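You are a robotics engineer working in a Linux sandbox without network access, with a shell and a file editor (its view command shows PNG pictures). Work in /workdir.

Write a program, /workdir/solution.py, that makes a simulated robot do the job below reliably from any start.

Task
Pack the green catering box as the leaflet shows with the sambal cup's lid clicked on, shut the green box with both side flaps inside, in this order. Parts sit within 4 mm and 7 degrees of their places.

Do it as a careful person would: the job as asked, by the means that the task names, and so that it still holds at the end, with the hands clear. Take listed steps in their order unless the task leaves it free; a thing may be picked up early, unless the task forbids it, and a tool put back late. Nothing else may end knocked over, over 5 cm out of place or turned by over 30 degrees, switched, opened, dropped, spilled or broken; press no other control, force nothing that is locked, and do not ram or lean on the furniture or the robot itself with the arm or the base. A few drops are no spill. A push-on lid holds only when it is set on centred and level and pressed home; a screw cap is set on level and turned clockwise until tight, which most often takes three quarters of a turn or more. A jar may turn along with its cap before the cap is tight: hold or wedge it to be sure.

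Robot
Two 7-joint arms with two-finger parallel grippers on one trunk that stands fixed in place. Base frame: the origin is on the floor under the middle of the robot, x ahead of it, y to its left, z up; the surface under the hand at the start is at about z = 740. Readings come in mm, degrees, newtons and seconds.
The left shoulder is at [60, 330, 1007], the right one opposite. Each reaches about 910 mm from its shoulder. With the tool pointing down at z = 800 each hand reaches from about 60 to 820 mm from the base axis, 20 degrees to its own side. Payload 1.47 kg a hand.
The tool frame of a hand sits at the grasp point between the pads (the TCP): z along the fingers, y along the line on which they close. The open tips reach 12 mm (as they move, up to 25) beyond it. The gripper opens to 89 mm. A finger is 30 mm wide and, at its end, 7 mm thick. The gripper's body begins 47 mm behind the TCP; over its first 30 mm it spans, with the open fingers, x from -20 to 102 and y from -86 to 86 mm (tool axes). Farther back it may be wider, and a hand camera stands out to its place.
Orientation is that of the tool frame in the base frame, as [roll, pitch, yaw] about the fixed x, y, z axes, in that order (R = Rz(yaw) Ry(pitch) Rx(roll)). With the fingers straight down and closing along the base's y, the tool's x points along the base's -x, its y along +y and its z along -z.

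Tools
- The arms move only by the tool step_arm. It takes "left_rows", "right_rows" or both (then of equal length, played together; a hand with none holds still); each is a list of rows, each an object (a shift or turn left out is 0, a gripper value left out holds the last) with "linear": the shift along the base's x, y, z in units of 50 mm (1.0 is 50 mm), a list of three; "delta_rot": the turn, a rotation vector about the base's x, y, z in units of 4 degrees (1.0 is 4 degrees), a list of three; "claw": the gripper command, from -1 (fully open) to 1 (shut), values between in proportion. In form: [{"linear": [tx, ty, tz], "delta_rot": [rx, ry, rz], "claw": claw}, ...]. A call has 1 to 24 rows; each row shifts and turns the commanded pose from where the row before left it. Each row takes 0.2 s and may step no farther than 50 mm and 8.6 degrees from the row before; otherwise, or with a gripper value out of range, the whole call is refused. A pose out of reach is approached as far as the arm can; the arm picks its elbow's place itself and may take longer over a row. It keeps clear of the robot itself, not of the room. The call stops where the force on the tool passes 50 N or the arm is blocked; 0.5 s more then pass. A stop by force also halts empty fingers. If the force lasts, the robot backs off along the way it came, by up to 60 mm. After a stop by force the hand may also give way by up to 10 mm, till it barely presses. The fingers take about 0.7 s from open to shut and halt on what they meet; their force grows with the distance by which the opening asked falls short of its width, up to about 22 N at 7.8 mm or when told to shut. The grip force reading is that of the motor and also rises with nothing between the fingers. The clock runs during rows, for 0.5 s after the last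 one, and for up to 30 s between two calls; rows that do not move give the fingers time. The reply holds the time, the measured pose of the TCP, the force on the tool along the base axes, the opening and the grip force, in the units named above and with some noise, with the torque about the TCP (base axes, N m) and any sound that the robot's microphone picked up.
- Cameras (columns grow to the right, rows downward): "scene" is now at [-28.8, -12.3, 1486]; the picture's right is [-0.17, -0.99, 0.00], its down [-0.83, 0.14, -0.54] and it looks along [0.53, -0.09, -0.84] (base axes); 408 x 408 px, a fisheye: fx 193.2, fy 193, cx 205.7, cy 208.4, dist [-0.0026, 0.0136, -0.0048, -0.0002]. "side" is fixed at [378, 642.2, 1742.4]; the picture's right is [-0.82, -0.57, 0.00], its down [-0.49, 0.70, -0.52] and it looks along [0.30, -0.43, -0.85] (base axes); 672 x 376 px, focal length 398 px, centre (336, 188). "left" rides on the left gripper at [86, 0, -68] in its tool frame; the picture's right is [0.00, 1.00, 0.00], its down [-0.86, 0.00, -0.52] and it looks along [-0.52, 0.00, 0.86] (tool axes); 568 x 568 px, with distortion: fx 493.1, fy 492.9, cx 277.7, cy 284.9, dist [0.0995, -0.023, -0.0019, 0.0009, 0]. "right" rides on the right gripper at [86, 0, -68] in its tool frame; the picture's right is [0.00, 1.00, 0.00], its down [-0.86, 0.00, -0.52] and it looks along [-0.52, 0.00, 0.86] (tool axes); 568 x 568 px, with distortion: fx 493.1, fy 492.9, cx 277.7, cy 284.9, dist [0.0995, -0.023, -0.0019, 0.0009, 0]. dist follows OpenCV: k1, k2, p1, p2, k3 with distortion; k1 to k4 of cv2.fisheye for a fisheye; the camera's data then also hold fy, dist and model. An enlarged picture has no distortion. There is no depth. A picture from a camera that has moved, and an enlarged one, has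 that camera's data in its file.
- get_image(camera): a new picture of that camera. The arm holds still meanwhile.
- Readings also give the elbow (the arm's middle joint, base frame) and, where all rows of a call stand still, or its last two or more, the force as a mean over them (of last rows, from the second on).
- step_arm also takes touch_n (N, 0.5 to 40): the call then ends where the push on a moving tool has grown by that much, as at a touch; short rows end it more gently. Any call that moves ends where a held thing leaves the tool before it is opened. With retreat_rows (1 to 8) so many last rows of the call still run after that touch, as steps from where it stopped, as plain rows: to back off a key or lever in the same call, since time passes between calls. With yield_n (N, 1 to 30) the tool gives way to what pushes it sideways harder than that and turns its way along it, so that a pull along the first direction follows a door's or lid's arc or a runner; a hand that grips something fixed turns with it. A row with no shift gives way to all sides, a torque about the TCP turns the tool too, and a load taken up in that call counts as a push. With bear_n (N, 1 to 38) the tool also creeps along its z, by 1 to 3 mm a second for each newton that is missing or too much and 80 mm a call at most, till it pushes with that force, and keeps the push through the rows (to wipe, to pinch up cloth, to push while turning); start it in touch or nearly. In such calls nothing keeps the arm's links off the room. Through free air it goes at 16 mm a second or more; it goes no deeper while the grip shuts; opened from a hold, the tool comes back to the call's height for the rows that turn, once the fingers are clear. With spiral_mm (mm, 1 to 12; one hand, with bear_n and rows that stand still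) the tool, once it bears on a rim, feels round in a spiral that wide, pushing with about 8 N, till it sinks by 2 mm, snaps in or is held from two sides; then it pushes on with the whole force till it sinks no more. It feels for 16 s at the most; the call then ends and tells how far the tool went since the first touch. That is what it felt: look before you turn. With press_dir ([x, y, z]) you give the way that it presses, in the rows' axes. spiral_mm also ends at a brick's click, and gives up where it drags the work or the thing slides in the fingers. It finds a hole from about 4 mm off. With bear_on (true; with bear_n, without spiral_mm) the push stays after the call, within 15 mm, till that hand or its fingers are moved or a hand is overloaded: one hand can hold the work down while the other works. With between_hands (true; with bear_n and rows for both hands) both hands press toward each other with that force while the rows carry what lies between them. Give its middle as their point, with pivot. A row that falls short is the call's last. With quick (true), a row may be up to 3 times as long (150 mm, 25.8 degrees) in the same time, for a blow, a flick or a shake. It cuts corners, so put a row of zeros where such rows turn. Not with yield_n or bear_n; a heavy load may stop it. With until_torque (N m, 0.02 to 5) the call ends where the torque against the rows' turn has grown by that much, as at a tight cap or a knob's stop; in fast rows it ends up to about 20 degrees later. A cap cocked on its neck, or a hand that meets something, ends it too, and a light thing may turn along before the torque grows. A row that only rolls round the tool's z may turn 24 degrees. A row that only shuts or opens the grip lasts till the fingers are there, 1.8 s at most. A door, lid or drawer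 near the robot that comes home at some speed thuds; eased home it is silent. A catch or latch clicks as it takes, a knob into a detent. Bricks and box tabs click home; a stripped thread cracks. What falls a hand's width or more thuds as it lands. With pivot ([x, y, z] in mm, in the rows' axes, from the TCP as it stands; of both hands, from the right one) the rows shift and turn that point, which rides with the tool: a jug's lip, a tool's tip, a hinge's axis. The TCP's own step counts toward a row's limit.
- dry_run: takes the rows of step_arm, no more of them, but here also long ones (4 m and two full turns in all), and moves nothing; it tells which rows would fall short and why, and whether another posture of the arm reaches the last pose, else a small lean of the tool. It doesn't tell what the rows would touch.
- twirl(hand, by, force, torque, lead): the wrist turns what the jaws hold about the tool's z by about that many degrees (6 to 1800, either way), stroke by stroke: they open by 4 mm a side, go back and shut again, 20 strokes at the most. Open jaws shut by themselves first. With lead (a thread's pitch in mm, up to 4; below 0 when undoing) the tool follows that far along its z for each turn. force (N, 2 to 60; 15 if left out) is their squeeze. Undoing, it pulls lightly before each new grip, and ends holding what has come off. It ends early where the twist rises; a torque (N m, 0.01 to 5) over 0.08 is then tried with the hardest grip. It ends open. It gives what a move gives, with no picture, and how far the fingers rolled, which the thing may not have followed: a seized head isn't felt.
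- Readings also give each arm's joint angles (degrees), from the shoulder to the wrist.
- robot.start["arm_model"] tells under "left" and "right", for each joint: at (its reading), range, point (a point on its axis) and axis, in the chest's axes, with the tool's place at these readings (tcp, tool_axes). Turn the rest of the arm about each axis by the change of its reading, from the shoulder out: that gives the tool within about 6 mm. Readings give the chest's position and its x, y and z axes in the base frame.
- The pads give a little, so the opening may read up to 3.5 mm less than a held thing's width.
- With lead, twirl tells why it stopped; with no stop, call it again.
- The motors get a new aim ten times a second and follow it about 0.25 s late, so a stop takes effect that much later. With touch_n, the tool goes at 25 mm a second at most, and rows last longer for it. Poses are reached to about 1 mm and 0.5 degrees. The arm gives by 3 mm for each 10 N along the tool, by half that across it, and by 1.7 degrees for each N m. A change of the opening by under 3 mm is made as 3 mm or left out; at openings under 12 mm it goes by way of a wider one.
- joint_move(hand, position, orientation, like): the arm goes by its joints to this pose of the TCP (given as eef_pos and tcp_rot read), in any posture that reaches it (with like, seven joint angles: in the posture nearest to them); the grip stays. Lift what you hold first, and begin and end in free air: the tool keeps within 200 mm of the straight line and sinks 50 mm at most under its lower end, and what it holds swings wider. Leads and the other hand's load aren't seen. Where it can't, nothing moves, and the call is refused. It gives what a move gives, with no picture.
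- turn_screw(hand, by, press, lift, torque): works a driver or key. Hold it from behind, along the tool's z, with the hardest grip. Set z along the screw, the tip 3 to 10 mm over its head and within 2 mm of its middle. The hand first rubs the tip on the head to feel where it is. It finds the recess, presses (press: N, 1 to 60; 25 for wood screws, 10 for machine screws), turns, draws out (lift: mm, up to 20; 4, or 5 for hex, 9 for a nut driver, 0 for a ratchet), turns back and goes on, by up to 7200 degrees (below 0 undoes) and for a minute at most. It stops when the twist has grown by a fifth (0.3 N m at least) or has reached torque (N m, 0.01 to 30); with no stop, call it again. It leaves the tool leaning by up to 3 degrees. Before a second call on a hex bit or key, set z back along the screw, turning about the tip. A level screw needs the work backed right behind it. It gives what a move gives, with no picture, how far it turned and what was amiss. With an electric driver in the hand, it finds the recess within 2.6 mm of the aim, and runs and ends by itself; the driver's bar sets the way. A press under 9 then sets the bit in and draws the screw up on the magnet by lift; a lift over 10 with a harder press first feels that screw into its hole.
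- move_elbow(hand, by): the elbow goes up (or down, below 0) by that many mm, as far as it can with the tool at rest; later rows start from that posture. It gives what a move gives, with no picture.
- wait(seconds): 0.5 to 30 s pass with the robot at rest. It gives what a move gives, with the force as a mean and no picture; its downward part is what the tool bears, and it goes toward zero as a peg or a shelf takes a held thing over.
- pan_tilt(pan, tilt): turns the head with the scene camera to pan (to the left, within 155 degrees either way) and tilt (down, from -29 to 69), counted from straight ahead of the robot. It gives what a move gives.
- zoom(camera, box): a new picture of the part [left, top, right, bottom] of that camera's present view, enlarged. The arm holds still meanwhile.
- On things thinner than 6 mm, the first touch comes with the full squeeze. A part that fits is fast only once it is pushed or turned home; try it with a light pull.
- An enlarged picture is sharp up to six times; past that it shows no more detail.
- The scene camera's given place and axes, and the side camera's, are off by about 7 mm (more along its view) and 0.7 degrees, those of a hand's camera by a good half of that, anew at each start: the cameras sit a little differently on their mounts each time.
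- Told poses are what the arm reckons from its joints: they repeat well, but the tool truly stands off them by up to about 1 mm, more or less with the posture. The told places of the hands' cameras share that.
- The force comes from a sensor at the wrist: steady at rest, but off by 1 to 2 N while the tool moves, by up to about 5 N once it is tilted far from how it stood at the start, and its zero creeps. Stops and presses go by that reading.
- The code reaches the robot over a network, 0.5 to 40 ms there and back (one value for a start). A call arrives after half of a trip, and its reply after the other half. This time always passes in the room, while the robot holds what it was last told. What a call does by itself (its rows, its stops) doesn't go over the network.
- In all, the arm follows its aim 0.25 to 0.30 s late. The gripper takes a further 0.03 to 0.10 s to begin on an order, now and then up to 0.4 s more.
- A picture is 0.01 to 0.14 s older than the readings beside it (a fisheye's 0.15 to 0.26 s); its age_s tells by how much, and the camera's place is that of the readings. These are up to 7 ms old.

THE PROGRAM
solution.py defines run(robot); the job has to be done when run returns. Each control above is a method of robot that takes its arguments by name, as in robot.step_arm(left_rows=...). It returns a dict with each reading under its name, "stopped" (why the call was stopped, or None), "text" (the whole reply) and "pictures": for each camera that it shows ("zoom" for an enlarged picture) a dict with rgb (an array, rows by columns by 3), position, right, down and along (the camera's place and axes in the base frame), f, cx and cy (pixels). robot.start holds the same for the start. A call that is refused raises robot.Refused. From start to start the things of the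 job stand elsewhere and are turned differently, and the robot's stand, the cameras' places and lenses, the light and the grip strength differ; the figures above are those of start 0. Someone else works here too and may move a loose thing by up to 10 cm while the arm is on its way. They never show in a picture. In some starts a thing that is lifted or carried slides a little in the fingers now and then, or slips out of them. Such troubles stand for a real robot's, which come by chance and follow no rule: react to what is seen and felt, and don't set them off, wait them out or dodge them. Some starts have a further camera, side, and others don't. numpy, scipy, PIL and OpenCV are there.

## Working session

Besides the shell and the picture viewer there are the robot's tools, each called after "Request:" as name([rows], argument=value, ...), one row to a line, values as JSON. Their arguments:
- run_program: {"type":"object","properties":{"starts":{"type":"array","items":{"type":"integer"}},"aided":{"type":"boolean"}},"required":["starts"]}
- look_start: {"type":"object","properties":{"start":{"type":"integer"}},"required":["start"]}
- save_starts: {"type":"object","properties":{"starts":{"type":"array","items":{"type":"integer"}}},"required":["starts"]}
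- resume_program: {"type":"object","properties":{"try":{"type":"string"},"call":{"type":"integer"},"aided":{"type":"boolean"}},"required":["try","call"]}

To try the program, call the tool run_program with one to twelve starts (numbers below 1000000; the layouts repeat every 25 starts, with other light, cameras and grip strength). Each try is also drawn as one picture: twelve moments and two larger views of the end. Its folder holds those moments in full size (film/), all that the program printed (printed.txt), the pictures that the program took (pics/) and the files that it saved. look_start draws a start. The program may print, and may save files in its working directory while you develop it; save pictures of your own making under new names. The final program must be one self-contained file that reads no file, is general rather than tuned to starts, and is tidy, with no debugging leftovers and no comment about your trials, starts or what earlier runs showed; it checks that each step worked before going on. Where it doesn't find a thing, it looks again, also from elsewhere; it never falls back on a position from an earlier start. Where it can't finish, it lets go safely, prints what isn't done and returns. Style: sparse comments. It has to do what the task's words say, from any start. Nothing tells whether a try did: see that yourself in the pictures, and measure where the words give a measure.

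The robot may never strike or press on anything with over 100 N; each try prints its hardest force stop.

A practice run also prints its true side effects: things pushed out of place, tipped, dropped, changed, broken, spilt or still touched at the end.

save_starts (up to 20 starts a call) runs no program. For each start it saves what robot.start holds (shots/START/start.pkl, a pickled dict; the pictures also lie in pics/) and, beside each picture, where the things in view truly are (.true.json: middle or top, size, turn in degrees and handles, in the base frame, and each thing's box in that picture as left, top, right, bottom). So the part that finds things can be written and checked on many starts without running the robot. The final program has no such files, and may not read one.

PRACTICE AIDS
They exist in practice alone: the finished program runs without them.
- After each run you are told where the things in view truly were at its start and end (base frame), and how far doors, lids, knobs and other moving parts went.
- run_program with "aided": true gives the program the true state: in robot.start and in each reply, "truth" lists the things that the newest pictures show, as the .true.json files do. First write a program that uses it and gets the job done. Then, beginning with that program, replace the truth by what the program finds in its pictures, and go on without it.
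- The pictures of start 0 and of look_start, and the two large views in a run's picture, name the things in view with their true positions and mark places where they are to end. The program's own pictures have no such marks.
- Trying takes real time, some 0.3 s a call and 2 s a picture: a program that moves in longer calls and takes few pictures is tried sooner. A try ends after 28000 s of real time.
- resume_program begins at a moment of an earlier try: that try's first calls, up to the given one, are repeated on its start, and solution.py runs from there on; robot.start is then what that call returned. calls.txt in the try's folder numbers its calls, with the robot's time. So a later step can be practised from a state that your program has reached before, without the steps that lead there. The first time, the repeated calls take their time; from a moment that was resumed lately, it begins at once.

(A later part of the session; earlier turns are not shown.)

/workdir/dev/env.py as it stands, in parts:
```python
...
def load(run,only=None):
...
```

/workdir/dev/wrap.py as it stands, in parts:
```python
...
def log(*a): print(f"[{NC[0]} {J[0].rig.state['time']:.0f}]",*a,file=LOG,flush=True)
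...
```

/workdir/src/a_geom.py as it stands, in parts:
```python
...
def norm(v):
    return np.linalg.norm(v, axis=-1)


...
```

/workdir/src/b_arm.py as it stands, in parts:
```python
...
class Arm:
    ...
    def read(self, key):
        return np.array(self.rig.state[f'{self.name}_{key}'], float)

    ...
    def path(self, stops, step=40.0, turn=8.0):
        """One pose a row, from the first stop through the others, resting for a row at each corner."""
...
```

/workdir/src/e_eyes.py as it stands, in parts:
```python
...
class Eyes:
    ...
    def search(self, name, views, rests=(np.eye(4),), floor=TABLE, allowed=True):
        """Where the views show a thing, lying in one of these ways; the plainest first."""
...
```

```bash
cd /workdir && cat > dev/c1.py <<'EOF'
import sys,re,glob,numpy as np,pickle
np.set_printoptions(precision=1,suppress=True,linewidth=200)
for d in sorted(sum((glob.glob(f'/workdir/runs/{r}_start*') for r in sys.argv[1:]),[])):
    try: T=[l for l in open(d+'/trace.txt')]
    except OSError: continue
    L=open(d+'/log.txt').read().split('\n')
    for i,l in enumerate(L):
        if '] click' not in l: continue
        n=lambda s:int(s[1:].split()[0])
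        b=next((k for k in L[i:i+8] if 'creep 1.5' in k),None)
        if not b: continue
        end=n(b)-int(re.search(r'creep 1.5 \w+ (\d+)',b)[1])
        P={int(t.split()[0]):np.array(re.search(r' [lr] \[([^]]*)\]',t)[1].split(),float) for t in T if re.search(r' [lr] \[',t)}
        J={int(t.split()[0]):t for t in T}
        a=P[n(l)]; f=P[n(l)+1]; x=(f-a)[:2]; x/=np.linalg.norm(x); y=np.array([x[1],-x[0]])
        R=np.array([x,y]); took=[k for k in L[:i] if 'took' in k][-1].split('took')[1].split('cost')[0]
        after=next(k for k in L[i:] if 'AFTER' in k)
        print(d[14:],took,'hit',R@(P[end]-a)[:2],'pressed',R@(P[n(b)]-a)[:2],'world',(P[end]-a)[:2],'tries',end-n(l))
EOF
python3 dev/c1.py 048 053 055; awk '$1>=238 && $1<=330' runs/055_start52/trace.txt | grep click | sed -E 's/\[[-0-9]+, [-0-9]+, [-0-9, ]+\] //; s/put\/click step_ //; s/  +/ /g; s/ w4.*F/ F/' | cut -c1-60 | paste - - | head -50
```

```text
048_start116  right 150/-12  hit [-1.3 -2.5] pressed [-0.7 -2.3] world [-2.8  0.2] tries 72
048_start29  right 180/0  hit [ 0.7 -0.1] pressed [0.9 0.5] world [0.  0.7] tries 13
048_start35  right 180/0  hit [ 1.3 -0.3] pressed [ 1.7 -0.2] world [0.  1.3] tries 16
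048_start38  right 180/26  hit [-1.1 -0.9] pressed [-0.8 -0.9] world [-0.6 -1.3] tries 24
048_start39  right 150/0  hit [-1.8 -1.2] pressed [-1.6 -0.8] world [-2.  -0.8] tries 22
048_start42  right 120/0  hit [-0.1 -0.7] pressed [ 0.3 -0.5] world [-0.4  0.6] tries 28
053_start38  right 180/26  hit [-2.3 -1.5] pressed [-2.1 -1. ] world [-0.5 -2.7] tries 23
053_start41  right 120/0  hit [-1.6  1.8] pressed [-1.3  1.9] world [-1.  -2.2] tries 48
053_start42  right 120/0  hit [-1.8 -0.9] pressed [-1.5 -1.4] world [-2.   0.3] tries 23
053_start43  right 120/0  hit [-2.2  0.2] pressed [-1.9 -0.1] world [-1.9 -1.1] tries 23
053_start52  left 330/0  hit [ 0.2 -0.8] pressed [ 0.1 -1.1] world [ 0.6 -0.5] tries 13
242 3 1.2s l [347.9 -4.9 803.6] F[-0.5 0.2 0.2]	243 3 1.1s l [347.9 -5. 802.7] F[-0.7 0.2 0.4]
244 3 1.2s l [348. -5.2 801.6] F[-0.6 0.1 0.4]	245 3 1.1s l [347.9 -4.9 800.6] F[-0.6 0.3 0.3]
246 3 1.1s l [348. -5. 799.7] F[-0.7 0.2 0.2]	247 3 1.1s l [348. -5. 798.8] F[-0.7 0.1 0.1]
248 3 1.2s l [348.1 -5.2 798. ] F[-0.6 0. 0.6]	249 3 1.1s l [347.4 -4.2 797.7] F[-0.9 0. 2.7]
250 3 1.1s l [347.2 -4. 801.5] F[-0.7 0.2 0.1]	251 3 1.1s l [348.1 -0.6 800.3] F[-0.3 0.3 0.2]
252 3 1.2s l [347.3 0.5 800.5] F[-0.3 -0.1 0.5]	253 3 1.1s l [347.1 -0.7 800.6] F[-0.3 0.4 0.5]
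254 3 1.1s l [348.2 -0.6 797.4] F[-0.4 0. 3.7]	255 3 1.1s l [348.4 0.6 800. ] F[-0.2 0.1 0. ]
256 3 1.2s l [347.4 -2.4 800.8] F[-0.3 0.5 0. ]	257 3 1.1s l [347.1 -1.7 800.8] F[-0.4 0.3 0.3]
258 3 1.1s l [347.9 -1.4 800.8] F[-0.5 0.1 0.1]	259 3 1.1s l [347.8 -2.8 796.7] F[-0.2 -0.3 3.9]
260 3 1.2s l [347.7 -2.3 799.4] F[-0.3 0.3 0.2]	261 3 1.1s l [348.6 1.5 800.8] F[-0.3 0.1 0.2]
262 3 1.1s l [348. 1.5 796.3] F[0.5 0.2 2.5]	263 3 1.1s l [347.6 1.4 800.2] F[-0.3 0.5 0.2]
264 3 1.2s l [347.7 1.4 800.2] F[0. 0.3 0. ]	265 3 1.1s l [346.6 1.7 801.2] F[-0.2 0.7 0.1]
266 3 1.1s l [346.4 1.3 800.1] F[-0.3 0.2 -0.1]	267 3 1.1s l [347.8 1.1 796.2] F[-0.5 0.6 2.1]
268 3 1.2s l [347.4 1.1 799.7] F[-0.5 0.3 0. ]	269 3 1.1s l [348.8 -1. 801.1] F[0. 0.4 0.2]
270 3 1.1s l [349.4 -2.1 796.3] F[-0.4 0.5 2.9]	271 3 1.1s l [349.2 -1.6 799.5] F[-0.7 0.2 0.3]
272 3 1.2s l [345.8 -0.7 800.7] F[-0.3 0. 0. ]	273 3 1.2s l [347.2 -0.8 800.7] F[-0.3 0.1 0. ]
274 3 1.1s l [345.5 -1.8 800.6] F[-0.6 0.2 0.4]	275 3 1.1s l [347.1 -2.1 797.4] F[-0.7 0.3 3.8]
276 3 1.2s l [346.2 -0.9 799.2] F[-0.3 0.3 0.3]	277 3 1.1s l [349.1 0.1 801.5] F[-0.4 0.1 0.1]
278 3 1.1s l [350.1 0.1 800.6] F[-0.5 0.1 0.4]	279 3 1.1s l [349. 1. 800.5] F[-0.2 0.3 0.6]
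280 3 1.2s l [349.1 -0.1 796.1] F[-0.4 -0.1 2.4]	281 3 1.1s l [349.1 -0.1 800.3] F[-0.4 0.3 1. ]
282 3 1.1s l [346.5 0.1 800.1] F[-0.5 0.4 0.6]	283 3 1.1s l [345.3 0.1 801.1] F[-0.3 0.6 0.3]
284 3 1.1s l [346.4 1.1 800.3] F[-0.3 0.4 0.3]	285 3 1.2s l [345.9 -0.3 797.6] F[0.1 0.6 2.9]
286 3 1.1s l [345.8 -0.5 799.6] F[-0.2 0.7 -0.1]	287 3 1.1s l [347.2 -3.3 800.9] F[-0.4 0.4 0.3]
288 3 1.1s l [348.1 -3.3 796.6] F[-0.1 0.6 2.4]	289 3 1.2s l [347.5 -3.1 799.7] F[-0.3 0.2 0.2]
290 3 1.1s l [349.8 -2.9 800.7] F[-0.2 0.3 0.3]	291 3 1.1s l [348.8 -3. 800.7] F[-0.4 0.5 0.3]
292 3 1.1s l [349.5 -2.9 800.5] F[-0.4 0.6 0.3]	293 3 1.2s l [349. -3. 797.] F[-0.3 -0.5 3.1]
294 3 1.1s l [349.1 -2.8 800. ] F[-0.4 0.4 0.3]	295 3 1.1s l [350.5 -1.7 800.8] F[-0.2 0.1 0.4]
296 3 1.1s l [351. -1.8 797.1] F[-1.1 0. 4. ]	297 3 1.2s l [350.8 -0.8 799.1] F[-0.2 0.4 0.3]
298 3 1.1s l [350.9 0.1 801.1] F[-0.3 0.2 0.1]	299 3 1.1s l [350.9 -0. 801. ] F[-0.4 0. 0. ]
300 3 1.1s l [351. 0.1 800.1] F[-0.1 0.2 0.3]	301 3 1.2s l [351.1 -0.1 797.2] F[-1. 0.4 4. ]
302 3 1.1s l [350.6 0.7 800.3] F[-0.3 0.3 0.3]	303 3 1.1s l [350.7 1.7 800.2] F[-0.3 0.3 0.5]
304 3 1.1s l [349.7 1.8 801. ] F[-0.2 0.1 0.3]	305 3 1.1s l [350.5 2.7 801. ] F[-0.2 0. 0.3]
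306 3 1.2s l [349.9 1.2 795.6] F[0.4 0.1 2.7]	307 3 1.1s l [349.5 1.8 798.8] F[-0.4 0.2 0. ]
308 3 1.1s l [349.5 3. 801.1] F[-0.6 0.3 0.5]	309 3 1.1s l [348. 3. 800.9] F[-0.4 0.3 0.3]
310 3 1.1s l [348.1 2.9 800.9] F[-0.4 0.3 0.8]	311 3 1.2s l [349. 3.1 795.1] F[-0.2 0.3 0.4]
312 3 1.1s l [349.4 3. 793.5] F[-0.5 0.1 1.1]	313 3 1.1s l [348.9 3.5 793.4] F[-0.5 -0.8 2.6]
314 3 1.1s l [348.9 3.7 792. ] F[-0.7 0.3 3.5]	315 3 1.2s l [349.4 2.5 791.8] F[-1.4 1.8 7.1]
316 3 1.1s l [349.4 2.5 791.7] F[-0.9 0.6 8.1]	317 3 1.1s l [349.1 2.5 790.4] F[-0.1 1.3 9.8]
318 3 1.1s l [349.1 2.6 790.5] F[-0.1 -0.2 6. ]	319 3 1.2s l [348.5 3.4 790.7] F[ 0.1 -0.1 3. ]
320 3 1.1s l [348.5 2.7 791.3] F[-0.3 0.4 -0.1]	Traceback (most recent call last):
  File "/workdir/dev/c1.py", line 15, in <module>
    a=P[n(l)]; f=P[n(l)+1]; x=(f-a)[:2]; x/=np.linalg.norm(x); y=np.array([x[1],-x[0]])
      ~^^^^^^
KeyError: 318
```

```bash
cd /workdir && cat > dev/c2.py <<'EOF'
exec(open('/workdir/dev/env.py').read())
import glob,pickle
rows=[]
for d in sorted(sum((glob.glob(f'/workdir/runs/{r}_start*/shots.pkl') for r in sys.argv[2:]),[])):
    if os.path.getsize(d)>4e8: continue
    D=pickle.load(open(d,'rb'))['shots']
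    idx=[i for i,s in enumerate(D[:-1]) if s['load'] and s['load'][0]=='cap' and s['ctx'][-2:]==['pack','bring'] and D[i+1]['ctx'][-2:]==['pack','bring'] and D[i+1]['load'] and 'cup' in s['packed'] and 'cap' in s['truth']]
    del D
    if not idx: continue
    run=d.split('/')[-2]; rig,V=load(run,only=sum(([i-1,i,i+1] for i in idx),[]))
    for i in idx:
        rows.append((run,[V[i-1],V[i],V[i+1]],rig))
pickle.dump([(r,[v.s for v in vs],rig.robot.start) for r,vs,rig in rows],open(sys.argv[1],'wb')); print(len(rows))
EOF
export OMP_NUM_THREADS=1 OPENBLAS_NUM_THREADS=1; timeout 500 python3 dev/c2.py data/caps.pkl 040 044 048 053 055; sed -n 1,66p src/d_sight.py
```

```text
35


# ---------------------------------------------------------------- what the things look like

# Ranges of log(red/green), log(green/blue) and log(green), all counted from the table's grey.
RED = [(0.5, 2.0), (-0.1, 0.35), (-2.2, 0.3)]
GLARING_RED = [(0.2, 0.5), (-0.08, 0.1), (-0.3, 0.7)]
DARK = [(-0.3, 0.3), (-0.3, 0.3), (-5, -0.75)]
TONES = {'fingers': [DARK], 'liner': [DARK], 'cap': [RED, GLARING_RED], 'cup': [RED, GLARING_RED],
         'box': [[(0.035, 0.17), (0.085, 0.32), (-1.3, 0.7)], [(-0.9, -0.15), (0.05, 0.5), (-2.2, 0.1)]],
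         'rice': [[(0.015, 0.07), (0.03, 0.10), (-1.1, 0.65)]],
         'plastic': [[(0.008, 0.035), (0.005, 0.045), (-0.9, 0.9)]],
         'drumstick': [[(0.33, 0.6), (0.42, 1.0), (-1.6, 0.2)]],
         'tofu': [[(0.17, 0.31), (0.6, 1.2), (-1.2, 0.5)]],
         'tempeh': [[(0.27, 0.5), (0.2, 0.58), (-1.9, -0.1)]],
         'cucumber': [[(-0.5, -0.14), (0.3, 0.95), (-1.6, 0.4)]]}
PALE = ('rice', 'plastic')


def corners(xs, ys, zs):
    return np.array(list(itertools.product(xs, ys, zs)), float)


def ring(radius, height, count=40):
    angle = np.linspace(0, 2 * np.pi, count, endpoint=False)
    return np.c_[radius * np.cos(angle), radius * np.sin(angle), np.full(count, height)]


def pillow(half, powers):
    """A superellipsoid."""
    grid = np.stack(np.meshgrid(*[np.linspace(-1, 1, 9)] * 3), -1).reshape(-1, 3)
    rays = grid[np.abs(grid).max(1) == 1]
    lo, hi = np.zeros(len(rays)), np.ones(len(rays))
    for _ in range(20):
        scale = (lo + hi) / 2
        inside = (np.abs(rays * scale[:, None]) ** np.asarray(powers)).sum(1) < 1
        lo, hi = np.where(inside, scale, lo), np.where(inside, hi, scale)
    return rays * lo[:, None] * half + (0, 0, half[2])


def drumstick(sections):
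    rings = [ring(1, 0, 20)[:, [2, 0, 1]] * (0, wide, high) + (x, 0, z) for x, z, wide, high in sections]
    return [np.vstack(rings[a:b + 1]) for a, b in ((0, 5), (5, 6), (6, 7), (7, 8), (8, 11))]


SECTIONS = [(-48.7, 15.3, 2.7, 2.8), (-46, 15.2, 10, 8), (-40, 15, 16, 12), (-31, 14.7, 19.2, 14.4),
            (-20, 14.3, 20.8, 15.9), (-5, 13.8, 17.3, 13.4), (10, 12.5, 11.8, 10.8), (22, 11.1, 8.6, 7.7),
            (32, 9.9, 8.4, 8.3), (40, 9, 11.4, 10.1), (46, 8.2, 9.4, 8.3), (48.2, 7.9, 3, 3)]
BASE = ring(17.5, 0)
FORMS = {'liner': [corners((-87.7, 87.7), (-59.8, 59.8), (0, 25.5))],
         'rice': [pillow((27.1, 37.4, 19.1), (4.1, 4.6, 4.5))],
         'tofu': [pillow((13.1, 27.5, 14.2), (7.1, 7.4, 5.6))],
         'tempeh': [pillow((10.2, 27.7, 16.1), (7.9, 8.8, 7.5))],
         'cucumber': [pillow((27, 12.5, 12.5), (3, 3, 3))],
         'drumstick': drumstick(SECTIONS),
         'cup': [np.vstack([BASE, ring(20, 30)])],
         'cap': [np.vstack([ring(22.2, 0), ring(22.4, 9), ring(21.4, 10)])]}
SAMBAL = [ring(18.1, 30), ring(18.3, 21)]
HOLLOW = [ring(20.3, 0), ring(20.3, 8.5)]


def laid(name, pose, floor):
    """The pose, raised or lowered until the thing rests on floor."""
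    points = np.vstack(FORMS[name])
    return shift(z=floor + points[:, 2].min() - apply(pose, points)[:, 2].min()) @ pose
```

```bash
cd /workdir; ls; wc -l src/*.py
```

```text
__pycache__
data
dev
dev.sh
m_side0.png
m_side12.png
m_side24.png
mk.sh
mo.py
mont.py
pics
runs
shots
solution.py
src
src_040
src_045
src_048
start0
summ.py
summ.txt
t.png
t1.png
   181 src/a_geom.py
   165 src/b_arm.py
   205 src/c_things.py
   251 src/d_sight.py
   213 src/e_eyes.py
   300 src/f_plan.py
   697 src/g_job.py
  2012 total
```

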